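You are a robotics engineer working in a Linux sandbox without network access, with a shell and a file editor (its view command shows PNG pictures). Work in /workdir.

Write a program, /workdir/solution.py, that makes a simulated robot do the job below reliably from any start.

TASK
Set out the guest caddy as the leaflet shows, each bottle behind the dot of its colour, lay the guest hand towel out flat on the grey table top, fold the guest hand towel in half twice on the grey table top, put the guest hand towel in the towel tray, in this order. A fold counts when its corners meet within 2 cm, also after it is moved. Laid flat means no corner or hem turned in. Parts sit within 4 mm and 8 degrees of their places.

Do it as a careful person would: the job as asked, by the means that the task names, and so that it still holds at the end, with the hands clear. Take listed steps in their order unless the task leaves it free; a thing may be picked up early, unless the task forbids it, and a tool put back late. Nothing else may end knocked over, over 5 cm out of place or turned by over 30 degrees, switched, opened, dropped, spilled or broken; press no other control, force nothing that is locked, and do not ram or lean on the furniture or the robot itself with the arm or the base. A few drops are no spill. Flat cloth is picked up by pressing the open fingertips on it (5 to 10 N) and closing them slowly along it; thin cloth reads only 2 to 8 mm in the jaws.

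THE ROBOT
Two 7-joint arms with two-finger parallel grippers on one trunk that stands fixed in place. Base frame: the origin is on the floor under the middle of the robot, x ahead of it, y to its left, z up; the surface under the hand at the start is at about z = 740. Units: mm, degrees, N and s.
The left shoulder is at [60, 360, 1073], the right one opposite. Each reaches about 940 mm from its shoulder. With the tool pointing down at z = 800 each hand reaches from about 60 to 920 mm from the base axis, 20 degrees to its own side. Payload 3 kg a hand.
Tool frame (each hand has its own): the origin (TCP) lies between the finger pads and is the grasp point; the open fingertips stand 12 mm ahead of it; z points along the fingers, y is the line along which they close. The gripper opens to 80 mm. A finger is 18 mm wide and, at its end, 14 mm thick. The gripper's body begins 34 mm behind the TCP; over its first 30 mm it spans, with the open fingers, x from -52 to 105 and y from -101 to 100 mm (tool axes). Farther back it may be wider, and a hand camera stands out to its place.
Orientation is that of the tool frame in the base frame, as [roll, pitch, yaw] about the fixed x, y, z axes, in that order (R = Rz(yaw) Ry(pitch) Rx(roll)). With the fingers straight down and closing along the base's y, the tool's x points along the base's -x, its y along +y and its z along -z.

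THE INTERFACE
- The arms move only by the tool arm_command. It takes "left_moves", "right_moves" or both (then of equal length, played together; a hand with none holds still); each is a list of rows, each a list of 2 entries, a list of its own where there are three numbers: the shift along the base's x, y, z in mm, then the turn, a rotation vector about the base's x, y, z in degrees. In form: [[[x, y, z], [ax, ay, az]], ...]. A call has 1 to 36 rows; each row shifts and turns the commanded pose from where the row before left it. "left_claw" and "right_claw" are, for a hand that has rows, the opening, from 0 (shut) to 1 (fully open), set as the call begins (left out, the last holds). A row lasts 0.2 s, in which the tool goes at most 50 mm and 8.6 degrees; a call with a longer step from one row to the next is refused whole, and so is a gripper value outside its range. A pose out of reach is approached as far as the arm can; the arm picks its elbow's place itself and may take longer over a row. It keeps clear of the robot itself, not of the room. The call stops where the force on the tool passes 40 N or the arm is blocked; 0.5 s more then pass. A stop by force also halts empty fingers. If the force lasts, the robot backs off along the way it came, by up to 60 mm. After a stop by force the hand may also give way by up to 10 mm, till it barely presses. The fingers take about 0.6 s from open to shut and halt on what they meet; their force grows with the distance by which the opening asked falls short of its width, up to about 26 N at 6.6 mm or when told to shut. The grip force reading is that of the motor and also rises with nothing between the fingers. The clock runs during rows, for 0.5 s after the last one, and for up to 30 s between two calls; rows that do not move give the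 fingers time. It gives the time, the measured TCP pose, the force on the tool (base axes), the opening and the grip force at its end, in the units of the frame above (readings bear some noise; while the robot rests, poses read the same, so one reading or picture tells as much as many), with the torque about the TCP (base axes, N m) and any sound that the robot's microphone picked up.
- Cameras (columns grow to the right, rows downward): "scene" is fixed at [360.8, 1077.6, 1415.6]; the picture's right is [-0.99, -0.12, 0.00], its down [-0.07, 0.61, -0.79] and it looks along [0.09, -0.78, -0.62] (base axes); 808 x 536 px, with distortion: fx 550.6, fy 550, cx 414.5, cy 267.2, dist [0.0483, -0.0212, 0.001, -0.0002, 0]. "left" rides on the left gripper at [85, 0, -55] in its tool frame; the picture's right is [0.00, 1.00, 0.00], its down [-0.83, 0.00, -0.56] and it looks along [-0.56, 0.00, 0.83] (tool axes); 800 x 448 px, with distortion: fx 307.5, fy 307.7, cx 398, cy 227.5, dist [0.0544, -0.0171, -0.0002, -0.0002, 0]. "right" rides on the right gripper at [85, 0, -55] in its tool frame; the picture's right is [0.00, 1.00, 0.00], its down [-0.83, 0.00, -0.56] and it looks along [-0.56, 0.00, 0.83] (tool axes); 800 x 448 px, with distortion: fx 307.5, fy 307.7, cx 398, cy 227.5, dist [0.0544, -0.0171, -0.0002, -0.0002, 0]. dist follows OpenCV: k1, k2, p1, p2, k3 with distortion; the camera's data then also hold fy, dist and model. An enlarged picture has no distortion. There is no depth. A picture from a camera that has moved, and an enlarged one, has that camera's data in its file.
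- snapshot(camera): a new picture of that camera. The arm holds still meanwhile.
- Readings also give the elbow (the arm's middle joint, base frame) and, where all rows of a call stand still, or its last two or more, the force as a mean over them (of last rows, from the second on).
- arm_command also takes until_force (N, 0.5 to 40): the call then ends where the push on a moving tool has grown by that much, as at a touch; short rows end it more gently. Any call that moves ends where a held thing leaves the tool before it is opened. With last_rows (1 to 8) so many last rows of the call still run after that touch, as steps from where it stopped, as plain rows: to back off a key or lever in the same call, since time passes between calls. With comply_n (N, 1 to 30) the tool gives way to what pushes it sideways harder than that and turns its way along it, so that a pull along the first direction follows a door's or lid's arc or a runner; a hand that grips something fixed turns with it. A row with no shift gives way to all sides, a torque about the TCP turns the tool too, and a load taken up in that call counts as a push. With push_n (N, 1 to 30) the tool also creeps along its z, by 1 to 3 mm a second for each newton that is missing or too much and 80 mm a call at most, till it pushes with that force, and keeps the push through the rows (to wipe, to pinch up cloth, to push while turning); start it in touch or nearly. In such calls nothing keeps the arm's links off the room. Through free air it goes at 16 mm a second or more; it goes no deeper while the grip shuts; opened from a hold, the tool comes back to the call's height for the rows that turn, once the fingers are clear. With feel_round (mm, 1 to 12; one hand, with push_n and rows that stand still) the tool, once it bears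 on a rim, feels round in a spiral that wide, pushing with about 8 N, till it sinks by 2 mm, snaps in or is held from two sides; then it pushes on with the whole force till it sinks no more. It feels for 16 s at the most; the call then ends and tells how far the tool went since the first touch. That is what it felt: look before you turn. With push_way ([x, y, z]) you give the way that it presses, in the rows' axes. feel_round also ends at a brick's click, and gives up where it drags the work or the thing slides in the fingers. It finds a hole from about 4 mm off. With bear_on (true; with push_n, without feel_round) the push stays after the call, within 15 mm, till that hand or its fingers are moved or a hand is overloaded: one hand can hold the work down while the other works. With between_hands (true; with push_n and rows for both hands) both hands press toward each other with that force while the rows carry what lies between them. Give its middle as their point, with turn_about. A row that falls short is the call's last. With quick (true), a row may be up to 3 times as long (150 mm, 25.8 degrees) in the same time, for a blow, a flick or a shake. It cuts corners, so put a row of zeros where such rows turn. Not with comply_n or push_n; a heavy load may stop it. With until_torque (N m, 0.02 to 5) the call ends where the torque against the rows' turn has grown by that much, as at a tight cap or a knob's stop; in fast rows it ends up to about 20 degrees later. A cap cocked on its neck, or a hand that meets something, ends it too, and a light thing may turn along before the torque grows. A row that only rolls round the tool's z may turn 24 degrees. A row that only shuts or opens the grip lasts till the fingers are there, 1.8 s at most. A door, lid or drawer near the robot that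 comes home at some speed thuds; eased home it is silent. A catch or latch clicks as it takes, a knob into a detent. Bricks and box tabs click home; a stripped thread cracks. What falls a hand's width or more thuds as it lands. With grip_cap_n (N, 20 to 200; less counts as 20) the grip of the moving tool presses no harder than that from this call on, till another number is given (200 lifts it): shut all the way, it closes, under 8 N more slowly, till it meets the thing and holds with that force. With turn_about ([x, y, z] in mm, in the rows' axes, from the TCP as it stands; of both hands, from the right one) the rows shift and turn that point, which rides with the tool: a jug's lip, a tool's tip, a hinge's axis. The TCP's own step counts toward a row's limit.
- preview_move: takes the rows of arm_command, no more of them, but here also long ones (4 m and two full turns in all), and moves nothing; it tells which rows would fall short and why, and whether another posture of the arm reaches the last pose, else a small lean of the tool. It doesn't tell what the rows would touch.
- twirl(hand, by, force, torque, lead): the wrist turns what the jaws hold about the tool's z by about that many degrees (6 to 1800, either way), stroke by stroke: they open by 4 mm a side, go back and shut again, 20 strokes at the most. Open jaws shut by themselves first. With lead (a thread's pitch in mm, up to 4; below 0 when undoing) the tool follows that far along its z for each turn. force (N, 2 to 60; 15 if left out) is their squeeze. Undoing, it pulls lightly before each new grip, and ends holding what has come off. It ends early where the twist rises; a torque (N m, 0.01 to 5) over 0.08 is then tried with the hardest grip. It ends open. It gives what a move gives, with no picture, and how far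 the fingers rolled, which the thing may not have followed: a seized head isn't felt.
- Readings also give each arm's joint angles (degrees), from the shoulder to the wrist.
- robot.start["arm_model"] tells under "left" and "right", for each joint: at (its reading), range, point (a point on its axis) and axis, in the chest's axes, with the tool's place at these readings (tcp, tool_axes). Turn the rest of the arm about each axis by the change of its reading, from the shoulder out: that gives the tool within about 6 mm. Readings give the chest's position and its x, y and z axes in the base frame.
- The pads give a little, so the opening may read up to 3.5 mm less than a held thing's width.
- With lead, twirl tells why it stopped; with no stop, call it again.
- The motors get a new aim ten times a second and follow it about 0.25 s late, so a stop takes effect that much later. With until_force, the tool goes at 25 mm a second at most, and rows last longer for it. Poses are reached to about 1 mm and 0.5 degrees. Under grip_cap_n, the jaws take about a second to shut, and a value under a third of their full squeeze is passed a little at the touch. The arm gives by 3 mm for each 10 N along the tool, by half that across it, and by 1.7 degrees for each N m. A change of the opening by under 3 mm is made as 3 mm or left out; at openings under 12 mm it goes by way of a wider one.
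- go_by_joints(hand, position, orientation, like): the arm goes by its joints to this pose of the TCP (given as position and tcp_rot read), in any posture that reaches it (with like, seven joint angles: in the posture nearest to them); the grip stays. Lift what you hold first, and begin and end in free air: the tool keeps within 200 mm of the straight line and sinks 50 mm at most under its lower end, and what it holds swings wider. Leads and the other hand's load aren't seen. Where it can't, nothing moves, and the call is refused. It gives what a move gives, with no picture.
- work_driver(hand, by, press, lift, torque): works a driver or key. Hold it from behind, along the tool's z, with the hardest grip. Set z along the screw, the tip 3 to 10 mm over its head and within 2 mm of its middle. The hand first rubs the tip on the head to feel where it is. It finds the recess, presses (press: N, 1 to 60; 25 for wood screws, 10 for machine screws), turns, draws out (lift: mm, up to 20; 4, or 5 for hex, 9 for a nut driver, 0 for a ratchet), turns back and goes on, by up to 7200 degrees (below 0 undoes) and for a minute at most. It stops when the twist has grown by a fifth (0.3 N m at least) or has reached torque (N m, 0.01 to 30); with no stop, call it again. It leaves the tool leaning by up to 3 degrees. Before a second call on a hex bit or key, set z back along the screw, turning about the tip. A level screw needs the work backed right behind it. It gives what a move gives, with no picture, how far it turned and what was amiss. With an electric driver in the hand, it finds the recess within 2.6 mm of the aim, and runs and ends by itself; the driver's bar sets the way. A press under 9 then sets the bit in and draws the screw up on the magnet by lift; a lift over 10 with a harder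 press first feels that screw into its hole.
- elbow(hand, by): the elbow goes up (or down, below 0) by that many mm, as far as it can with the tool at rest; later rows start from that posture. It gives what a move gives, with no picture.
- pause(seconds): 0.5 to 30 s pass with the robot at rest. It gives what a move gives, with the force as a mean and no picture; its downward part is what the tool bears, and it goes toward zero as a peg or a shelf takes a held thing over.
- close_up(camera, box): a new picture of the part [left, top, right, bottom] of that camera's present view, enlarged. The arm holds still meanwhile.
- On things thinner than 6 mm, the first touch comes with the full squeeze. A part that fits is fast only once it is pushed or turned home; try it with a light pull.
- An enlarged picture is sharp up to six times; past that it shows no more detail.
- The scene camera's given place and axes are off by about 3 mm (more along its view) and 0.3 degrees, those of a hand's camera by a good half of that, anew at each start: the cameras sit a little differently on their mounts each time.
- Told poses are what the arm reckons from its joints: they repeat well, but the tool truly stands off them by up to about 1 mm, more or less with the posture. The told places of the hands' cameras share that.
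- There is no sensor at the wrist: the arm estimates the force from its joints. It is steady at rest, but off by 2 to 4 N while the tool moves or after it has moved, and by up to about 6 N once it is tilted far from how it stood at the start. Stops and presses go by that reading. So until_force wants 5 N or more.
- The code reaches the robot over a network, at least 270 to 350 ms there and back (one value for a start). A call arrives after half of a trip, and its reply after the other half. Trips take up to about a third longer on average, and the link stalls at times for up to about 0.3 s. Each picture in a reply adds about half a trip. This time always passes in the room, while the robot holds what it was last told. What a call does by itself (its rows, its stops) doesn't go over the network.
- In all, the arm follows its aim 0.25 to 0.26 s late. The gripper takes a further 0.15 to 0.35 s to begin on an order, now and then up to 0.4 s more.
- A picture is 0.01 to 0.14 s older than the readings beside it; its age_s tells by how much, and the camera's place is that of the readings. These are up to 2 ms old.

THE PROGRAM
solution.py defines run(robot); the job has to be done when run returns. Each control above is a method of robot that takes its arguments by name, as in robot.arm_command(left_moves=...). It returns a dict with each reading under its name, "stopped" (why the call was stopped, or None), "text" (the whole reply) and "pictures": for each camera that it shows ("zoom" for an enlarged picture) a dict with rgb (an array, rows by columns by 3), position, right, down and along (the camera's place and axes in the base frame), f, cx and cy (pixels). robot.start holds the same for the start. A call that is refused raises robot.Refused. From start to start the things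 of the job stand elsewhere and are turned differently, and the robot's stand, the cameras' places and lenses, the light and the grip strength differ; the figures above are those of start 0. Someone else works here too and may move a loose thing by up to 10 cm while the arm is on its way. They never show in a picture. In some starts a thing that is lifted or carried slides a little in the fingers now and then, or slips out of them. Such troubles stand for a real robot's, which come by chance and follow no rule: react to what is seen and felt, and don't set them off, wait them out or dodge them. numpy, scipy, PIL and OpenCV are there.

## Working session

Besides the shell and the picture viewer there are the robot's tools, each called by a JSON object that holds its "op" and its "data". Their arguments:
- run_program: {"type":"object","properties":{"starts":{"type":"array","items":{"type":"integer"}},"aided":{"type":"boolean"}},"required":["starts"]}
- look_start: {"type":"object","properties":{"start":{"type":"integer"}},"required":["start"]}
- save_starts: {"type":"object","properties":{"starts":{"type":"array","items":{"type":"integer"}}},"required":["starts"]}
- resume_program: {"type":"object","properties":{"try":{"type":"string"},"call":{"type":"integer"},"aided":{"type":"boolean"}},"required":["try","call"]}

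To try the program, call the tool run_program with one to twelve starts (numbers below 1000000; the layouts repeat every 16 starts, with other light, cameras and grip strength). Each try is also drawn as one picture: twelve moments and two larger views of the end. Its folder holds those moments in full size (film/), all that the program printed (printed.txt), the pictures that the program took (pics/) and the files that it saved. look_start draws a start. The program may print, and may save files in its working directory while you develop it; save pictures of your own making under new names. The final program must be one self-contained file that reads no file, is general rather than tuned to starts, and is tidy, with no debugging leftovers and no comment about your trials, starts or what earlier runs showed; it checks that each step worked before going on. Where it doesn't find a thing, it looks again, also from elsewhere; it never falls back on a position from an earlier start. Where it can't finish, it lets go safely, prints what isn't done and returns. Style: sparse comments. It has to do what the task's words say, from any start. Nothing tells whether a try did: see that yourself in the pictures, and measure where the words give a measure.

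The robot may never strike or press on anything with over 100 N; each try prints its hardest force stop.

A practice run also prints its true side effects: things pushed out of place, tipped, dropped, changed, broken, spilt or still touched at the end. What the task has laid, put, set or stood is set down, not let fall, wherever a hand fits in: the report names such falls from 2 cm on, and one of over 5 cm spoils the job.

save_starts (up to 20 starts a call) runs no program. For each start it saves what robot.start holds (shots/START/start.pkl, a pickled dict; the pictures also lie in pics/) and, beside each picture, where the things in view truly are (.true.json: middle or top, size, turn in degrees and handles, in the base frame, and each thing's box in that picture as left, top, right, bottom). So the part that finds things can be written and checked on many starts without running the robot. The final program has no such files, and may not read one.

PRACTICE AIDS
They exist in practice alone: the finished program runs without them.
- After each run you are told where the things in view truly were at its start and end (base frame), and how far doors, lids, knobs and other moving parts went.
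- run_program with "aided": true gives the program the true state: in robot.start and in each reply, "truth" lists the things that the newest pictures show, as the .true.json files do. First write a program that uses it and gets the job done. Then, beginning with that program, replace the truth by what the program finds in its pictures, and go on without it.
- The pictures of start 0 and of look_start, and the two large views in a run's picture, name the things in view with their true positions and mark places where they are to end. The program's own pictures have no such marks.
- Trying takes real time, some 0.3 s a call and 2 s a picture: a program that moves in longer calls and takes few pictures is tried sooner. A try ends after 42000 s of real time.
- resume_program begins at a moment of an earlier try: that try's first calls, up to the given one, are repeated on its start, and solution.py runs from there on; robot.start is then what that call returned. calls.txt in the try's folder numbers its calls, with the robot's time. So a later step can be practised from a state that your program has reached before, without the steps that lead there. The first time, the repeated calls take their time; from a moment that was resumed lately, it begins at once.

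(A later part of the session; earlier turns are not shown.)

{"op": "run_program", "data": {"starts": [0,1,3,5,6,7,8,9,11,12,14,15], "aided": true}}

```text
start 0: the program ran to its end; ended at 10 s after 4 calls; force stops 0; side effects: none; picture: runs/019_start0/film.png
truly, at the start (base frame, mm): guest shampoo bottle middle [392.0, -57.0, 786.0], turned -105.0 degrees; guest conditioner bottle middle [401.0, -124.0, 786.0], turned -81.0 degrees; guest lotion bottle middle [530.0, 4.0, 786.0], turned 49.0 degrees; guest beaker middle [419.0, -332.0, 783.0], turned 76.0 degrees; guest soap dish middle [416.0, -207.0, 748.0], turned -90.0 degrees; guest soap middle [389.0, 15.0, 751.0], turned -128.0 degrees; guest toothbrush middle [327.0, -206.0, 761.0], turned -6.0 degrees; guest hand towel middle [465.0, 258.0, 761.0], its own corners [[486.0, 194.0, 743.0], [562.0, 260.0, 743.0], [552.0, 345.0, 743.0], [307.0, 329.0, 744.0]], 29% lying open; grey table top top [638.0, 200.0, 740.0], turned -90.0 degrees; towel tray top [495.0, 592.0, 746.0], turned -86.0 degrees; toothbrush rest middle [331.0, -182.0, 749.0], turned -96.0 degrees; guest caddy middle [592.0, -160.0, 757.0], turned -90.0 degrees; towel tray middle [495.0, 592.0, 757.0], turned -86.0 degrees
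truly, at the end (base frame, mm): guest shampoo bottle middle [392.0, -57.0, 786.0], turned -105.0 degrees; guest conditioner bottle middle [401.0, -124.0, 786.0], turned -81.0 degrees; guest lotion bottle middle [530.0, 4.0, 786.0], turned 49.0 degrees; guest beaker middle [419.0, -332.0, 783.0], turned 76.0 degrees; guest soap dish middle [416.0, -207.0, 748.0], turned -90.0 degrees; guest soap middle [389.0, 15.0, 751.0], turned -128.0 degrees; guest toothbrush middle [327.0, -206.0, 761.0], turned -6.0 degrees; guest hand towel middle [465.0, 258.0, 761.0], its own corners [[486.0, 194.0, 743.0], [562.0, 260.0, 743.0], [552.0, 345.0, 743.0], [307.0, 329.0, 744.0]], 29% lying open; grey table top top [638.0, 200.0, 740.0], turned -90.0 degrees; towel tray top [495.0, 592.0, 746.0], turned -86.0 degrees; guest caddy middle [592.0, -160.0, 757.0], turned -90.0 degrees; towel tray middle [495.0, 592.0, 757.0], turned -86.0 degrees; toothbrush rest middle [331.0, -182.0, 749.0], turned -96.0 degrees; caddy leaflet middle [829.0, -127.0, 873.0], turned -99.0 degrees

start 1: the program ran to its end; ended at 12 s after 4 calls; force stops 0; side effects: none; picture: runs/019_start1/film.png
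truly, at the start (base frame, mm): guest shampoo bottle middle [536.0, -304.0, 786.0], turned -77.0 degrees; guest conditioner bottle middle [527.0, -399.0, 786.0], turned -119.0 degrees; guest lotion bottle middle [709.0, -120.0, 786.0], turned 60.0 degrees; guest beaker middle [669.0, -528.0, 783.0], turned -93.0 degrees; guest soap dish middle [504.0, -160.0, 748.0], turned -106.0 degrees; guest soap middle [586.0, -470.0, 751.0], turned -98.0 degrees; guest toothbrush middle [471.0, -354.0, 761.0], turned 4.0 degrees; guest hand towel middle [665.0, 56.0, 762.0], its own corners [[708.0, -6.0, 743.0], [769.0, 61.0, 743.0], [714.0, 187.0, 743.0], [489.0, 79.0, 751.0]], 32% lying open; grey table top top [738.0, 0.0, 740.0], turned -90.0 degrees; towel tray top [702.0, 367.0, 746.0], turned -100.0 degrees; toothbrush rest middle [470.0, -330.0, 749.0], turned -86.0 degrees; towel tray middle [702.0, 367.0, 757.0], turned -100.0 degrees; guest caddy middle [692.0, -360.0, 757.0], turned -90.0 degrees
truly, at the end (base frame, mm): guest shampoo bottle middle [536.0, -304.0, 786.0], turned -77.0 degrees; guest conditioner bottle middle [527.0, -399.0, 786.0], turned -119.0 degrees; guest lotion bottle middle [709.0, -120.0, 786.0], turned 60.0 degrees; guest beaker middle [669.0, -528.0, 783.0], turned -93.0 degrees; guest soap dish middle [504.0, -160.0, 748.0], turned -106.0 degrees; guest soap middle [586.0, -470.0, 751.0], turned -98.0 degrees; guest toothbrush middle [471.0, -354.0, 761.0], turned 4.0 degrees; guest hand towel middle [665.0, 56.0, 762.0], its own corners [[708.0, -6.0, 743.0], [769.0, 61.0, 743.0], [714.0, 187.0, 743.0], [489.0, 79.0, 751.0]], 32% lying open; grey table top top [738.0, 0.0, 740.0], turned -90.0 degrees; towel tray top [702.0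, 367.0, 746.0], turned -100.0 degrees; guest caddy middle [692.0, -360.0, 757.0], turned -90.0 degrees; toothbrush rest middle [470.0, -330.0, 749.0], turned -86.0 degrees; caddy leaflet middle [922.0, -384.0, 873.0], turned -86.0 degrees

start 3: the program ran to its end; ended at 269 s after 78 calls; force stops 0; side effects: none; picture: runs/019_start3/film.png
truly, at the start (base frame, mm): guest shampoo bottle middle [403.0, -168.0, 786.0], turned -92.0 degrees; guest conditioner bottle middle [491.0, -310.0, 786.0], turned -75.0 degrees; guest lotion bottle middle [489.0, -104.0, 786.0], turned 80.0 degrees; guest beaker middle [482.0, -374.0, 783.0], turned 179.0 degrees; guest soap dish middle [374.0, -439.0, 748.0], turned 0.0 degrees; guest soap middle [457.0, -239.0, 751.0], turned -39.0 degrees; guest toothbrush middle [331.0, -274.0, 761.0], turned -35.0 degrees; guest hand towel middle [467.0, 102.0, 761.0], its own corners [[466.0, 32.0, 743.0], [560.0, 66.0, 743.0], [583.0, 159.0, 743.0], [339.0, 221.0, 748.0]], 30% lying open; grey table top top [638.0, 100.0, 740.0], turned -90.0 degrees; towel tray top [488.0, 505.0, 746.0], turned -81.0 degrees; guest caddy middle [592.0, -260.0, 757.0], turned -90.0 degrees; caddy leaflet middle [802.0, -173.0, 873.0], turned -92.0 degrees; toothbrush rest middle [345.0, -255.0, 749.0], turned -125.0 degrees; towel tray middle [488.0, 505.0, 757.0], turned -81.0 degrees
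truly, at the end (base frame, mm): guest shampoo bottle middle [403.0, -168.0, 786.0], turned -92.0 degrees; guest conditioner bottle middle [491.0, -310.0, 786.0], turned -75.0 degrees; guest lotion bottle middle [489.0, -104.0, 786.0], turned 80.0 degrees; guest beaker middle [482.0, -374.0, 783.0], turned 179.0 degrees; guest soap dish middle [374.0, -439.0, 748.0], turned 0.0 degrees; guest soap middle [457.0, -239.0, 751.0], turned -39.0 degrees; guest toothbrush middle [331.0, -274.0, 761.0], turned -35.0 degrees; guest hand towel middle [483.0, 166.0, 747.0], its own corners [[445.0, 140.0, 743.0], [639.0, 12.0, 743.0], [619.0, 352.0, 743.0], [337.0, 358.0, 743.0]], 77% lying open; grey table top top [638.0, 100.0, 740.0], turned -90.0 degrees; towel tray top [488.0, 505.0, 746.0], turned -81.0 degrees

start 5: the program ran to its end; ended at 13 s after 4 calls; force stops 0; side effects: none; picture: runs/019_start5/film.png
truly, at the start (base frame, mm): guest shampoo bottle middle [492.0, -516.0, 786.0], turned -79.0 degrees; guest conditioner bottle middle [552.0, -568.0, 786.0], turned -55.0 degrees; guest lotion bottle middle [561.0, -480.0, 786.0], turned -120.0 degrees; guest beaker middle [618.0, -748.0, 783.0], turned 58.0 degrees; guest soap dish middle [461.0, -425.0, 748.0], turned -48.0 degrees; guest soap middle [629.0, -357.0, 751.0], turned -159.0 degrees; guest toothbrush middle [439.0, -574.0, 761.0], turned 0.0 degrees; guest hand towel middle [586.0, -165.0, 762.0], its own corners [[618.0, -229.0, 743.0], [684.0, -155.0, 743.0], [655.0, -57.0, 743.0], [412.0, -122.0, 750.0]], 31% lying open; grey table top top [738.0, -200.0, 740.0], turned -90.0 degrees; towel tray top [592.0, 119.0, 746.0], turned -115.0 degrees; toothbrush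 rest middle [440.0, -550.0, 749.0], turned -90.0 degrees; towel tray middle [592.0, 119.0, 757.0], turned -115.0 degrees
truly, at the end (base frame, mm): guest shampoo bottle middle [492.0, -516.0, 786.0], turned -79.0 degrees; guest conditioner bottle middle [552.0, -568.0, 786.0], turned -55.0 degrees; guest lotion bottle middle [561.0, -480.0, 786.0], turned -120.0 degrees; guest beaker middle [618.0, -748.0, 783.0], turned 58.0 degrees; guest soap dish middle [461.0, -425.0, 748.0], turned -48.0 degrees; guest soap middle [629.0, -357.0, 751.0], turned -159.0 degrees; guest toothbrush middle [439.0, -574.0, 761.0], turned 0.0 degrees; guest hand towel middle [586.0, -165.0, 762.0], its own corners [[618.0, -229.0, 743.0], [684.0, -155.0, 743.0], [655.0, -57.0, 743.0], [412.0, -122.0, 750.0]], 31% lying open; grey table top top [738.0, -200.0, 740.0], turned -90.0 degrees; towel tray top [592.0, 119.0, 746.0], turned -115.0 degrees; guest caddy middle [692.0, -560.0, 757.0], turned -90.0 degrees; caddy leaflet middle [879.0, -625.0, 873.0], turned -90.0 degrees; toothbrush rest middle [440.0, -550.0, 749.0], turned -90.0 degrees

start 6: the program ran to its end; ended at 178 s after 65 calls; force stops 1, the hardest at 40 N; side effects: none; picture: runs/019_start6/film.png
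truly, at the start (base frame, mm): guest shampoo bottle middle [527.0, -347.0, 786.0], turned -116.0 degrees; guest conditioner bottle middle [572.0, -422.0, 786.0], turned -62.0 degrees; guest lotion bottle middle [544.0, -259.0, 786.0], turned -116.0 degrees; guest beaker middle [485.0, -512.0, 783.0], turned -132.0 degrees; guest soap dish middle [505.0, -194.0, 748.0], turned -174.0 degrees; guest soap middle [613.0, -581.0, 751.0], turned -149.0 degrees; guest toothbrush middle [460.0, -369.0, 761.0], turned 8.0 degrees; guest hand towel middle [559.0, 25.0, 762.0], its own corners [[569.0, -43.0, 743.0], [658.0, 7.0, 743.0], [660.0, 98.0, 743.0], [413.0, 118.0, 752.0]], 30% lying open; grey table top top [738.0, 0.0, 740.0], turned -90.0 degrees; towel tray top [644.0, 352.0, 746.0], turned -68.0 degrees; toothbrush rest middle [458.0, -345.0, 749.0], turned -82.0 degrees; guest caddy middle [692.0, -360.0, 757.0], turned -90.0 degrees; towel tray middle [644.0, 352.0, 757.0], turned -68.0 degrees
truly, at the end (base frame, mm): guest shampoo bottle middle [527.0, -347.0, 786.0], turned -116.0 degrees; guest conditioner bottle middle [572.0, -422.0, 786.0], turned -62.0 degrees; guest lotion bottle middle [544.0, -259.0, 786.0], turned -116.0 degrees; guest beaker middle [485.0, -512.0, 783.0], turned -132.0 degrees; guest soap dish middle [505.0, -194.0, 748.0], turned -174.0 degrees; guest soap middle [613.0, -581.0, 751.0], turned -149.0 degrees; guest toothbrush middle [460.0, -369.0, 761.0], turned 8.0 degrees; guest hand towel middle [561.0, -5.0, 742.0], its own corners [[735.0, -183.0, 743.0], [785.0, 109.0, 743.0], [402.0, 171.0, 743.0], [362.0, -112.0, 688.0]], 95% lying open; grey table top top [738.0, 0.0, 740.0], turned -90.0 degrees; towel tray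 top [644.0, 352.0, 746.0], turned -68.0 degrees

start 7: the program ran to its end; ended at 9 s after 4 calls; force stops 0; side effects: none; picture: runs/019_start7/film.png
truly, at the start (base frame, mm): guest shampoo bottle middle [518.0, -238.0, 786.0], turned -74.0 degrees; guest conditioner bottle middle [457.0, -206.0, 786.0], turned -107.0 degrees; guest lotion bottle middle [632.0, -84.0, 786.0], turned -81.0 degrees; guest beaker middle [518.0, -423.0, 783.0], turned -135.0 degrees; guest soap dish middle [443.0, -83.0, 748.0], turned -19.0 degrees; guest soap middle [459.0, -317.0, 751.0], turned -97.0 degrees; guest toothbrush middle [390.0, -254.0, 761.0], turned 3.0 degrees; guest hand towel middle [560.0, 168.0, 761.0], its own corners [[583.0, 101.0, 743.0], [658.0, 166.0, 743.0], [643.0, 267.0, 743.0], [399.0, 240.0, 750.0]], 31% lying open; grey table top top [688.0, 100.0, 740.0], turned -90.0 degrees; towel tray top [634.0, 421.0, 746.0], turned -79.0 degrees; toothbrush rest middle [390.0, -230.0, 749.0], turned -87.0 degrees; guest caddy middle [642.0, -260.0, 757.0], turned -90.0 degrees; towel tray middle [634.0, 421.0, 757.0], turned -79.0 degrees; caddy leaflet middle [878.0, -207.0, 873.0], turned -90.0 degrees
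truly, at the end (base frame, mm): guest shampoo bottle middle [518.0, -238.0, 786.0], turned -74.0 degrees; guest conditioner bottle middle [457.0, -206.0, 786.0], turned -107.0 degrees; guest lotion bottle middle [632.0, -84.0, 786.0], turned -81.0 degrees; guest beaker middle [518.0, -423.0, 783.0], turned -135.0 degrees; guest soap dish middle [443.0, -83.0, 748.0], turned -19.0 degrees; guest soap middle [459.0, -317.0, 751.0], turned -97.0 degrees; guest toothbrush middle [390.0, -254.0, 761.0], turned 3.0 degrees; guest hand towel middle [560.0, 168.0, 761.0], its own corners [[583.0, 101.0, 743.0], [658.0, 166.0, 743.0], [643.0, 267.0, 743.0], [399.0, 240.0, 750.0]], 31% lying open; grey table top top [688.0, 100.0, 740.0], turned -90.0 degrees; towel tray top [634.0, 421.0, 746.0], turned -79.0 degrees; guest caddy middle [642.0, -260.0, 757.0], turned -90.0 degrees; toothbrush rest middle [390.0, -230.0, 749.0], turned -87.0 degrees; caddy leaflet middle [878.0, -207.0, 873.0], turned -90.0 degrees

start 8: the program ran to its end; ended at 10 s after 4 calls; force stops 0; side effects: none; picture: runs/019_start8/film.png
truly, at the start (base frame, mm): guest shampoo bottle middle [458.0, -277.0, 786.0], turned -167.0 degrees; guest conditioner bottle middle [514.0, -324.0, 786.0], turned -109.0 degrees; guest lotion bottle middle [515.0, -236.0, 786.0], turned -18.0 degrees; guest beaker middle [502.0, -511.0, 783.0], turned -84.0 degrees; guest soap dish middle [501.0, -132.0, 748.0], turned 102.0 degrees; guest soap middle [500.0, -423.0, 751.0], turned -83.0 degrees; guest toothbrush middle [395.0, -379.0, 761.0], turned 1.0 degrees; guest hand towel middle [535.0, 144.0, 766.0], its own corners [[567.0, 83.0, 743.0], [632.0, 150.0, 743.0],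 [606.0, 247.0, 773.0], [369.0, 194.0, 744.0]], 28% lying open; grey table top top [688.0, 50.0, 740.0], turned -90.0 degrees; towel tray top [646.0, 365.0, 746.0], turned -64.0 degrees; guest caddy middle [642.0, -310.0, 757.0], turned -90.0 degrees; toothbrush rest middle [396.0, -355.0, 749.0], turned -89.0 degrees; towel tray middle [646.0, 365.0, 757.0], turned -64.0 degrees; caddy leaflet middle [851.0, -211.0, 873.0], turned -88.0 degrees
truly, at the end (base frame, mm): guest shampoo bottle middle [458.0, -277.0, 786.0], turned -167.0 degrees; guest conditioner bottle middle [514.0, -324.0, 786.0], turned -109.0 degrees; guest lotion bottle middle [515.0, -236.0, 786.0], turned -18.0 degrees; guest beaker middle [502.0, -511.0, 783.0], turned -84.0 degrees; guest soap dish middle [501.0, -132.0, 748.0], turned 102.0 degrees; guest soap middle [500.0, -423.0, 751.0], turned -83.0 degrees; guest toothbrush middle [395.0, -379.0, 761.0], turned 1.0 degrees; guest hand towel middle [535.0, 144.0, 766.0], its own corners [[567.0, 83.0, 743.0], [632.0, 150.0, 743.0], [606.0, 247.0, 773.0], [369.0, 194.0, 744.0]], 28% lying open; grey table top top [688.0, 50.0, 740.0], turned -90.0 degrees; towel tray top [646.0, 365.0, 746.0], turned -64.0 degrees; guest caddy middle [642.0, -310.0, 757.0], turned -90.0 degrees; toothbrush rest middle [396.0, -355.0, 749.0], turned -89.0 degrees; caddy leaflet middle [851.0, -211.0, 873.0], turned -88.0 degrees

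start 9: the program ran to its end; ended at 169 s after 61 calls; force stops 0; side effects: none; picture: runs/019_start9/film.png
truly, at the start (base frame, mm): guest shampoo bottle middle [537.0, -326.0, 786.0], turned -88.0 degrees; guest conditioner bottle middle [518.0, -406.0, 786.0], turned -104.0 degrees; guest lotion bottle middle [649.0, -196.0, 786.0], turned -76.0 degrees; guest beaker middle [404.0, -519.0, 783.0], turned -141.0 degrees; guest soap dish middle [461.0, -320.0, 748.0], turned -79.0 degrees; guest soap middle [451.0, -432.0, 751.0], turned -84.0 degrees; guest toothbrush middle [380.0, -380.0, 761.0], turned -10.0 degrees; guest hand towel middle [541.0, -4.0, 762.0], its own corners [[577.0, -67.0, 743.0], [646.0, 13.0, 743.0], [619.0, 90.0, 743.0], [368.0, 39.0, 750.0]], 31% lying open; grey table top top [688.0, 0.0, 740.0], turned -90.0 degrees; towel tray top [629.0, 373.0, 746.0], turned -69.0 degrees; guest caddy middle [642.0, -360.0, 757.0], turned -90.0 degrees; toothbrush rest middle [386.0, -357.0, 749.0], turned -100.0 degrees; towel tray middle [629.0, 373.0, 757.0], turned -69.0 degrees; caddy leaflet middle [885.0, -298.0, 873.0], turned -94.0 degrees
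truly, at the end (base frame, mm): guest shampoo bottle middle [537.0, -326.0, 786.0], turned -88.0 degrees; guest conditioner bottle middle [518.0, -406.0, 786.0], turned -104.0 degrees; guest lotion bottle middle [649.0, -196.0, 786.0], turned -76.0 degrees; guest beaker middle [404.0, -519.0, 783.0], turned -141.0 degrees; guest soap dish middle [461.0, -320.0, 748.0], turned -79.0 degrees; guest soap middle [451.0, -432.0, 751.0], turned -84.0 degrees; guest toothbrush middle [380.0, -380.0, 761.0], turned -10.0 degrees; guest hand towel middle [438.0, -109.0, 760.0], its own corners [[434.0, -213.0, 743.0], [636.0, -46.0, 745.0], [341.0, -151.0, 763.0], [513.0, -130.0, 766.0]], 26% lying open; grey table top top [688.0, 0.0, 740.0], turned -90.0 degrees; towel tray top [629.0, 373.0, 746.0], turned -69.0 degrees

start 11: the program ran to its end; ended at 10 s after 4 calls; force stops 0; side effects: none; picture: runs/019_start11/film.png
truly, at the start (base frame, mm): guest shampoo bottle middle [463.0, -386.0, 786.0], turned -68.0 degrees; guest conditioner bottle middle [537.0, -498.0, 786.0], turned 90.0 degrees; guest lotion bottle middle [633.0, -244.0, 786.0], turned -102.0 degrees; guest beaker middle [435.0, -598.0, 783.0], turned -54.0 degrees; guest soap dish middle [478.0, -240.0, 748.0], turned -113.0 degrees; guest soap middle [613.0, -631.0, 751.0], turned 162.0 degrees; guest toothbrush middle [398.0, -417.0, 761.0], turned -5.0 degrees; guest hand towel middle [600.0, -21.0, 762.0], its own corners [[631.0, -82.0, 743.0], [697.0, -12.0, 743.0], [682.0, 71.0, 743.0], [441.0, 39.0, 752.0]], 29% lying open; grey table top top [688.0, -50.0, 740.0], turned -90.0 degrees; towel tray top [575.0, 299.0, 746.0], turned -113.0 degrees; guest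 caddy middle [642.0, -410.0, 757.0], turned -90.0 degrees; toothbrush rest middle [401.0, -393.0, 749.0], turned -95.0 degrees; towel tray middle [575.0, 299.0, 757.0], turned -113.0 degrees; caddy leaflet middle [870.0, -447.0, 873.0], turned -94.0 degrees
truly, at the end (base frame, mm): guest shampoo bottle middle [463.0, -386.0, 786.0], turned -68.0 degrees; guest conditioner bottle middle [537.0, -498.0, 786.0], turned 90.0 degrees; guest lotion bottle middle [633.0, -244.0, 786.0], turned -102.0 degrees; guest beaker middle [435.0, -598.0, 783.0], turned -54.0 degrees; guest soap dish middle [478.0, -240.0, 748.0], turned -113.0 degrees; guest soap middle [613.0, -631.0, 751.0], turned 162.0 degrees; guest toothbrush middle [398.0, -417.0, 761.0], turned -5.0 degrees; guest hand towel middle [600.0, -21.0, 762.0], its own corners [[631.0, -82.0, 743.0], [697.0, -12.0, 743.0], [682.0, 71.0, 743.0], [441.0, 39.0, 752.0]], 29% lying open; grey table top top [688.0, -50.0, 740.0], turned -90.0 degrees; towel tray top [575.0, 299.0, 746.0], turned -113.0 degrees; guest caddy middle [642.0, -410.0, 757.0], turned -90.0 degrees; toothbrush rest middle [401.0, -393.0, 749.0], turned -95.0 degrees; caddy leaflet middle [870.0, -447.0, 873.0], turned -94.0 degrees

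start 12: the program ran to its end; ended at 10 s after 4 calls; force stops 0; side effects: none; picture: runs/019_start12/film.png
truly, at the start (base frame, mm): guest shampoo bottle middle [420.0, -263.0, 786.0], turned 42.0 degrees; guest conditioner bottle middle [478.0, -254.0, 786.0], turned -104.0 degrees; guest lotion bottle middle [578.0, -95.0, 786.0], turned -59.0 degrees; guest beaker middle [452.0, -367.0, 783.0], turned 167.0 degrees; guest soap dish middle [427.0, -493.0, 748.0], turned 138.0 degrees; guest soap middle [363.0, -28.0, 751.0], turned 154.0 degrees; guest toothbrush middle [329.0, -253.0, 761.0], turned -23.0 degrees; guest hand towel middle [524.0, 149.0, 762.0], its own corners [[556.0, 87.0, 743.0], [619.0, 161.0, 743.0], [591.0, 258.0, 743.0], [350.0, 191.0, 750.0]], 31% lying open; grey table top top [638.0, 100.0, 740.0], turned -90.0 degrees; towel tray top [583.0, 475.0, 746.0], turned -76.0 degrees; caddy leaflet middle [795.0, -218.0, 873.0], turned -83.0 degrees; guest caddy middle [592.0, -260.0, 757.0], turned -90.0 degrees; towel tray middle [583.0, 475.0, 757.0], turned -76.0 degrees
truly, at the end (base frame, mm): guest shampoo bottle middle [420.0, -263.0, 786.0], turned 42.0 degrees; guest conditioner bottle middle [478.0, -254.0, 786.0], turned -104.0 degrees; guest lotion bottle middle [578.0, -95.0, 786.0], turned -59.0 degrees; guest beaker middle [452.0, -367.0, 783.0], turned 167.0 degrees; guest soap dish middle [427.0, -493.0, 748.0], turned 138.0 degrees; guest soap middle [363.0, -28.0, 751.0], turned 154.0 degrees; guest toothbrush middle [329.0, -253.0, 761.0], turned -23.0 degrees; guest hand towel middle [524.0, 149.0, 762.0], its own corners [[556.0, 87.0, 743.0], [619.0, 161.0, 743.0], [591.0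, 258.0, 743.0], [350.0, 191.0, 750.0]], 31% lying open; grey table top top [638.0, 100.0, 740.0], turned -90.0 degrees; towel tray top [583.0, 475.0, 746.0], turned -76.0 degrees; guest caddy middle [592.0, -260.0, 757.0], turned -90.0 degrees; caddy leaflet middle [795.0, -218.0, 873.0], turned -83.0 degrees; toothbrush rest middle [339.0, -232.0, 749.0], turned -113.0 degrees

start 14: the program ran to its end; ended at 279 s after 86 calls; force stops 0; side effects: none; picture: runs/019_start14/film.png
truly, at the start (base frame, mm): guest shampoo bottle middle [348.0, -100.0, 786.0], turned -17.0 degrees; guest conditioner bottle middle [383.0, -300.0, 786.0], turned -146.0 degrees; guest lotion bottle middle [438.0, -33.0, 786.0], turned 175.0 degrees; guest beaker middle [305.0, -399.0, 783.0], turned -75.0 degrees; guest soap dish middle [352.0, -14.0, 748.0], turned -147.0 degrees; guest soap middle [342.0, -167.0, 751.0], turned 94.0 degrees; guest toothbrush middle [287.0, -214.0, 761.0], turned 0.0 degrees; guest hand towel middle [445.0, 213.0, 761.0], its own corners [[448.0, 145.0, 743.0], [541.0, 188.0, 743.0], [555.0, 268.0, 743.0], [309.0, 320.0, 748.0]], 30% lying open; grey table top top [588.0, 150.0, 740.0], turned -90.0 degrees; towel tray top [449.0, 557.0, 746.0], turned -61.0 degrees; guest caddy middle [542.0, -210.0, 757.0], turned -90.0 degrees; caddy leaflet middle [765.0, -162.0, 873.0], turned -89.0 degrees; toothbrush rest middle [288.0, -190.0, 749.0], turned -90.0 degrees; towel tray middle [449.0, 557.0, 757.0], turned -61.0 degrees
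truly, at the end (base frame, mm): guest shampoo bottle middle [348.0, -100.0, 786.0], turned -17.0 degrees; guest conditioner bottle middle [383.0, -300.0, 786.0], turned -146.0 degrees; guest lotion bottle middle [438.0, -33.0, 786.0], turned 175.0 degrees; guest beaker middle [305.0, -399.0, 783.0], turned -75.0 degrees; guest soap dish middle [352.0, -22.0, 748.0], turned -152.0 degrees; guest soap middle [342.0, -167.0, 751.0], turned 94.0 degrees; guest toothbrush middle [287.0, -214.0, 761.0], turned 0.0 degrees; guest hand towel middle [464.0, 252.0, 748.0], its own corners [[578.0, 309.0, 750.0], [354.0, 305.0, 743.0], [386.0, 49.0, 753.0], [655.0, 134.0, 757.0]], 67% lying open; grey table top top [588.0, 150.0, 740.0], turned -90.0 degrees; towel tray top [449.0, 557.0, 746.0], turned -61.0 degrees

start 15: the program ran to its end; ended at 11 s after 4 calls; force stops 0; side effects: none; picture: runs/019_start15/film.png
truly, at the start (base frame, mm): guest shampoo bottle middle [452.0, -221.0, 786.0], turned -100.0 degrees; guest conditioner bottle middle [542.0, -414.0, 786.0], turned 167.0 degrees; guest lotion bottle middle [504.0, -252.0, 786.0], turned -80.0 degrees; guest beaker middle [584.0, -557.0, 783.0], turned -105.0 degrees; guest soap dish middle [418.0, -100.0, 748.0], turned -96.0 degrees; guest soap middle [491.0, -342.0, 751.0], turned 104.0 degrees; guest toothbrush middle [386.0, -341.0, 761.0], turned -22.0 degrees; guest hand towel middle [552.0, 33.0, 762.0], its own corners [[577.0, -32.0, 743.0], [651.0, 31.0, 743.0], [640.0, 127.0, 743.0], [397.0, 107.0, 745.0]], 28% lying open; grey table top top [688.0, 50.0, 740.0], turned -90.0 degrees; towel tray top [603.0, 386.0, 746.0], turned -61.0 degrees; guest caddy middle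 [642.0, -310.0, 757.0], turned -90.0 degrees; toothbrush rest middle [396.0, -319.0, 749.0], turned -112.0 degrees; caddy leaflet middle [860.0, -284.0, 873.0], turned -100.0 degrees; towel tray middle [603.0, 386.0, 757.0], turned -61.0 degrees
truly, at the end (base frame, mm): guest shampoo bottle middle [452.0, -221.0, 786.0], turned -100.0 degrees; guest conditioner bottle middle [542.0, -414.0, 786.0], turned 167.0 degrees; guest lotion bottle middle [504.0, -252.0, 786.0], turned -80.0 degrees; guest beaker middle [584.0, -557.0, 783.0], turned -105.0 degrees; guest soap dish middle [418.0, -100.0, 748.0], turned -96.0 degrees; guest soap middle [491.0, -342.0, 751.0], turned 104.0 degrees; guest toothbrush middle [386.0, -341.0, 761.0], turned -22.0 degrees; guest hand towel middle [552.0, 33.0, 762.0], its own corners [[577.0, -32.0, 743.0], [651.0, 31.0, 743.0], [640.0, 127.0, 743.0], [397.0, 107.0, 745.0]], 28% lying open; grey table top top [688.0, 50.0, 740.0], turned -90.0 degrees; towel tray top [603.0, 386.0, 746.0], turned -61.0 degrees; guest caddy middle [642.0, -310.0, 757.0], turned -90.0 degrees; caddy leaflet middle [860.0, -284.0, 873.0], turned -100.0 degrees; toothbrush rest middle [396.0, -319.0, 749.0], turned -112.0 degrees
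```

```bash
cd /workdir; ls runs | tail -20; cat runs/019_start0/log.txt | tail -30; wc -l src/*.py dev/w1.py
```

```text
018_start23
018_start24
018_start25
018_start26
018_start27
018_start28
018_start30
018_start31
019_start0
019_start1
019_start11
019_start12
019_start14
019_start15
019_start3
019_start5
019_start6
019_start7
019_start8
019_start9
CRASH Traceback (most recent call last):
  File "solution.py", line 1699, in run
    try: f(SPY)
         ~^^^^^
  File "solution.py", line 1780, in run
    b=Bench(robot); b.get_bearings(); loose(b); T=Towel(b); T.choose_site()
                                                            ~~~~~~~~~~~~~^^
  File "solution.py", line 1722, in g
    n=len(LAST); t0=time.process_time(); r=f(s,*a,**k); dt=time.process_time()-t0
                                           ~^^^^^^^^^^
  File "solution.py", line 1494, in choose_site
    for near in lattice((edge + 12, edge + 132), self.bench.caddy[1, 3] + (270, 520), step=10):
                         ~~~~~^~~~
TypeError: unsupported operand type(s) for +: 'NoneType' and 'int'

  304 src/a_base.py
  310 src/b_sight.py
  171 src/c_things.py
  108 src/d_bench.py
  385 src/e_caddy.py
   90 src/f_outline.py
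  297 src/g_towel.py
   51 dev/w1.py
 1716 total
```

```bash
cd /workdir; cat src/a_base.py
```

```text
"""Sets out the guest caddy, then lays out, folds and puts away the guest hand towel.

A pose is [x, y, z, yaw, lean x, lean y]: the tool points down, is turned by yaw (at 0 its camera
is on the robot's side), and its fingers then lean toward (lean x, lean y) by that many degrees.
"""
import copy
import itertools
import math
from collections import namedtuple

import cv2
import numpy as np
from scipy.spatial import cKDTree
from scipy.spatial.transform import Rotation

TABLE = 740.0
HANDS = ("left", "right")
SIDE = {"left": 1, "right": -1}
OTHER = {"left": "right", "right": "left"}
SHOULDER = {"left": np.array([60.0, 360, 1073]), "right": np.array([60.0, -360, 1073])}
CAMERA_AT = np.array([85.0, 0, -55])
FINGERTIP = 12.0
DOWNWARD = np.diag([-1.0, 1, -1])
STILL = [[0, 0, 0], [0, 0, 0]]
norm = np.linalg.norm


class GiveUp(Exception):
    """A step can't be finished."""


# ---------------------------------------------------------------- geometry

def vec(*parts):
    return np.hstack(parts).astype(float)


def unit(v):
    return v / np.maximum(norm(v, axis=-1, keepdims=True), 1e-9)


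def heading(v):
    return math.degrees(math.atan2(v[1], v[0]))


def way(angle):
    angle = np.radians(angle)
    return np.stack([np.cos(angle), np.sin(angle)], -1)


def left_of(v):
    return np.stack([-v[..., 1], v[..., 0]], -1)


def wrap(angle, middle=0.0, span=360.0):
    return (angle - middle + span / 2) % span - span / 2 + middle


def turn(x=0.0, y=0.0, z=0.0):
    return cv2.Rodrigues(np.radians(vec(x, y, z)))[0]


def rigid(rotation, origin):
    frame = np.eye(4)
    frame[:3, :3], frame[:3, 3] = rotation, origin
    return frame


def upright(xy, z=TABLE, yaw=0.0):
    return rigid(turn(z=yaw), vec(xy[:2], z))


def stands(frame):
    return frame[2, 2] > 0.7


def carry(frame, points):
    return np.asarray(points) @ frame[:3, :3].T + frame[:3, 3]


def at_height(xy, z):
    xy = np.asarray(xy, float)
    return np.concatenate([xy, np.full(xy.shape[:-1] + (1,), float(z))], -1)


def axes(pose):
    return turn(pose[5], -pose[4]) @ turn(z=pose[3]) @ DOWNWARD


def frame_of(pose):
    return rigid(axes(pose), pose[:3])


def azimuth(hand, xy):
    return heading(xy[:2] - SHOULDER[hand][:2])


def easy_yaw(hand, xy, yaw, span=360.0):
    """The equivalent yaw nearest to the middle of the last joint's range."""
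    return wrap(yaw, azimuth(hand, xy) - 45 * SIDE[hand], span)


def pose_of(hand, frame):
    z = frame[:3, 2]
    lean = unit(z[:2]) * math.degrees(math.atan2(norm(z[:2]), -z[2]))
    yaw = heading((turn(lean[1], -lean[0]).T @ frame[:3, :3] @ DOWNWARD)[:, 0])
    return vec(frame[:3, 3], easy_yaw(hand, frame[:3, 3], yaw), lean)


def moved(pose, xy=(0, 0), z=0.0):
    return pose + vec(xy, z, 0, 0, 0)


def tips_at(xy, z, yaw=0.0, lean=(0, 0)):
    pose = vec(xy, z, yaw, lean)
    pose[:3] -= FINGERTIP * axes(pose)[:, 2]
    return pose


def stretch(hand, pose):
    """Distance from the shoulder to the wrist."""
    z = axes(pose)[:, 2]
    d = SHOULDER[hand] - (pose[:3] - 207 * z)
    along = d @ z
    return math.hypot(along, math.sqrt(max(d @ d - along ** 2, 0)) - 88)


def strain(hand, pose):
    """0 for an easy pose, more toward the arm's limits, infinite beyond them."""
    length = stretch(hand, pose)
    twist = abs(pose[3] - azimuth(hand, pose) + 45 * SIDE[hand])
    if not 222 < length < 686 or twist > 155:
        return math.inf
    return 0.5 * max(0, 270 - length, length - 640) + 0.3 * max(0, twist - 110)


# ---------------------------------------------------------------- obstacles

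class Block:
    """An upright prism on the table: a rectangle, grown by a radius."""

    def __init__(self, middle, top, half=(0, 0), yaw=0.0, radius=0.0):
        self.middle, self.top, self.half, self.radius = vec(middle[:2]), top, vec(half), radius
        self.axes = turn(z=yaw)[:2, :2]

    def beside(self, xy):
        q = np.abs((xy - self.middle) @ self.axes) - self.half
        return norm(np.maximum(q, 0), axis=-1) + np.minimum(q.max(-1), 0) - self.radius

    def distance(self, points, far=40.0):
        points = points[points[:, 2] < self.top + far]
        if not len(points):
            return far
        side, above = self.beside(points[:, :2]), points[:, 2] - self.top
        outside = np.hypot(np.maximum(side, 0), np.maximum(above, 0))
        return (outside + np.minimum(np.maximum(side, above), 0)).min()


class Heap(Block):
    """Discs round these spots."""

    def __init__(self, spots, top, radius):
        super().__init__((0, 0), top, radius=radius)
        self.spots = cKDTree(spots)

    def beside(self, xy):
        return self.spots.query(xy)[0] - self.radius


def lattice(*spans, step=14.0):
    lines = [np.linspace(a, b, math.ceil(abs(b - a) / step) + 1) for a, b in spans]
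    return np.stack(np.meshgrid(*lines, indexing="ij"), -1).reshape(-1, len(spans))


PALM = np.vstack([
    lattice((-20, 20), (-101, 101), (-34, -34)),
    lattice((-24, 24), (-101, 101), (-60, -60), step=24),
    lattice((-32, 32), (-101, 101), (-95, -95), step=32),
    lattice((-52, -28), (-35, 35), (-85, -45), step=24),
    lattice((45, 106), (-21, 21), (-80, -40), step=21),
    *[at_height(r * way(np.arange(0, 360, 30)), z) for r, z in ((50, -105), (55, -150), (62, -200), (62, -250))],
])


def fingers(gap):
    one = np.vstack([lattice((-9, 9), (gap / 2, gap / 2 + thick), (z, z), step=9)
                     for z, thick in ((12, 14), (-5, 15), (-18, 21), (-30, 26))])
    return np.vstack([one, one * (1, -1, 1)])


def crowding(pose, gap, blocks, gripped=(), room=12.0):
    """0 where the hand has room, more as it nears things, infinite where it would touch."""
    frame = frame_of(pose)
    palm, tips = carry(frame, PALM), carry(frame, fingers(gap))
    if palm[:, 2].min() < TABLE + 4 or tips[:, 2].min() < TABLE + 0.5:
        return math.inf
    whole = np.vstack([palm, tips])
    gaps = np.array([b.distance(whole) for b in blocks] + [b.distance(palm) + 6 for b in gripped] + [room])
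    return math.inf if gaps.min() < 0.5 else float(np.sum(np.maximum(room - gaps, 0) ** 2) * 40 / room ** 2)


# ---------------------------------------------------------------- arms

class Arms:
    def __init__(self, robot):
        self.robot, self.now = robot, robot.start

    def frame(self, hand):
        rotation = Rotation.from_euler("xyz", self.now[hand + "_tcp_rot"], degrees=True)
        return rigid(rotation.as_matrix(), self.now[hand + "_position"])

    def pose(self, hand):
        return pose_of(hand, self.frame(hand))

    def gap(self, hand):
        return self.now[hand + "_finger_gap"]

    def rows(self, paths, step, swing):
        """Rows that take each hand through its list of poses, all hands in time."""
        paths = {hand: [self.pose(hand), *path] for hand, path in paths.items()}
        rows = {hand: [] for hand in paths}
        for legs in zip(*[zip(path, path[1:]) for path in paths.values()]):
            count = max(math.ceil(max(norm((b - a)[:3]) / step, (abs(b[3] - a[3]) + norm((b - a)[4:])) / swing, 1))
                        for a, b in legs)
            for hand, (a, b) in zip(paths, legs):
                poses = np.linspace(a, b, count + 1)
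                for p, q in zip(poses, poses[1:]):
                    spin = Rotation.from_matrix(axes(q) @ axes(p).T).as_rotvec(degrees=True)
                    rows[hand].append([(q - p)[:3].tolist(), spin.tolist()])
        return rows

    def command(self, rows, gap=None, **options):
        for hand, moves in rows.items():
            options[hand + "_moves"] = moves
            if gap is not None:
                options[hand + "_claw"] = min(gap, 80) / 80
        self.now = self.robot.arm_command(**options)
        return not self.now["stopped"]

    def hold(self, hands, rows=1, gap=None, **options):
        return self.command({hand: [STILL] * rows for hand in hands}, gap, **options)

    def follow(self, paths, step=48.0, gap=None, **options):
        """True if the hands went all the way."""
        rows = self.rows(paths, step, 8.4)
        for i in range(0, max(map(len, rows.values())), 36):
            if not self.command({hand: moves[i:i + 36] for hand, moves in rows.items()}, gap, **options):
                return False
        if self.lag(paths) > 2.5 and not options:
            self.hold(paths)
        return self.lag(paths) < 8

    def lag(self, paths):
        return max(norm((self.pose(hand) - path[-1])[:3]) for hand, path in paths.items())

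    def move(self, hand, *poses, **options):
        return self.follow({hand: poses}, **options)

    def settle(self, hand, pose):
        for _ in range(3):
            error = self.pose(hand) - pose
            if norm(error[:3]) < 0.4 and norm(error[3:]) < 0.4:
                break
            self.move(hand, pose, pose)

    def route(self, hand, start, goal, height):
        """Up, round the shoulder at no less than that height, and down."""
        first, last = start.copy(), goal.copy()
        first[2], last[2] = max(start[2], height), max(goal[2], height)
        shoulder = SHOULDER[hand][:2]
        path = []
        for share in np.linspace(0, 1, math.ceil(norm((last - first)[:2]) / 140) + 1)[1:]:
            pose = first + share * (last - first)
            radius = np.interp(share, (0, 1), [norm(p[:2] - shoulder) for p in (first, last)])
            angle = np.interp(share, (0, 1), [azimuth(hand, p) for p in (first, last)])
            pose[:2] = shoulder + radius * way(angle)
            path.append(pose)
        return [first] * bool(first[2] > start[2] + 1) + path + [goal] * bool(last[2] > goal[2] or not path)

    def travel(self, hand, goal, height=890.0, **options):
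        if self.move(hand, *self.route(hand, self.pose(hand), goal, height), **options):
            return True
        if self.now["stopped"] or min(self.pose(hand)[2], goal[2]) < height:
            return False
        try:
            turns = Rotation.from_matrix(axes(goal)).as_euler("xyz", degrees=True)
            self.now = self.robot.go_by_joints(hand=hand, position=goal[:3].tolist(), orientation=turns.tolist())
        except self.robot.Refused:
            return False
        return self.lag({hand: [goal]}) < 8

    def routes(self, goals, height):
        paths = {hand: self.route(hand, self.pose(hand), goal, height) for hand, goal in goals.items()}
        return {hand: path + path[-1:] * (max(map(len, paths.values())) - len(path)) for hand, path in paths.items()}

    def can_follow(self, paths):
        rows = self.rows(paths, 400, 60)
        try:
            reply = self.robot.preview_move(**{hand + "_moves": moves for hand, moves in rows.items()})
        except self.robot.Refused:
            return False
        return "every row is in reach" in reply["text"]
```

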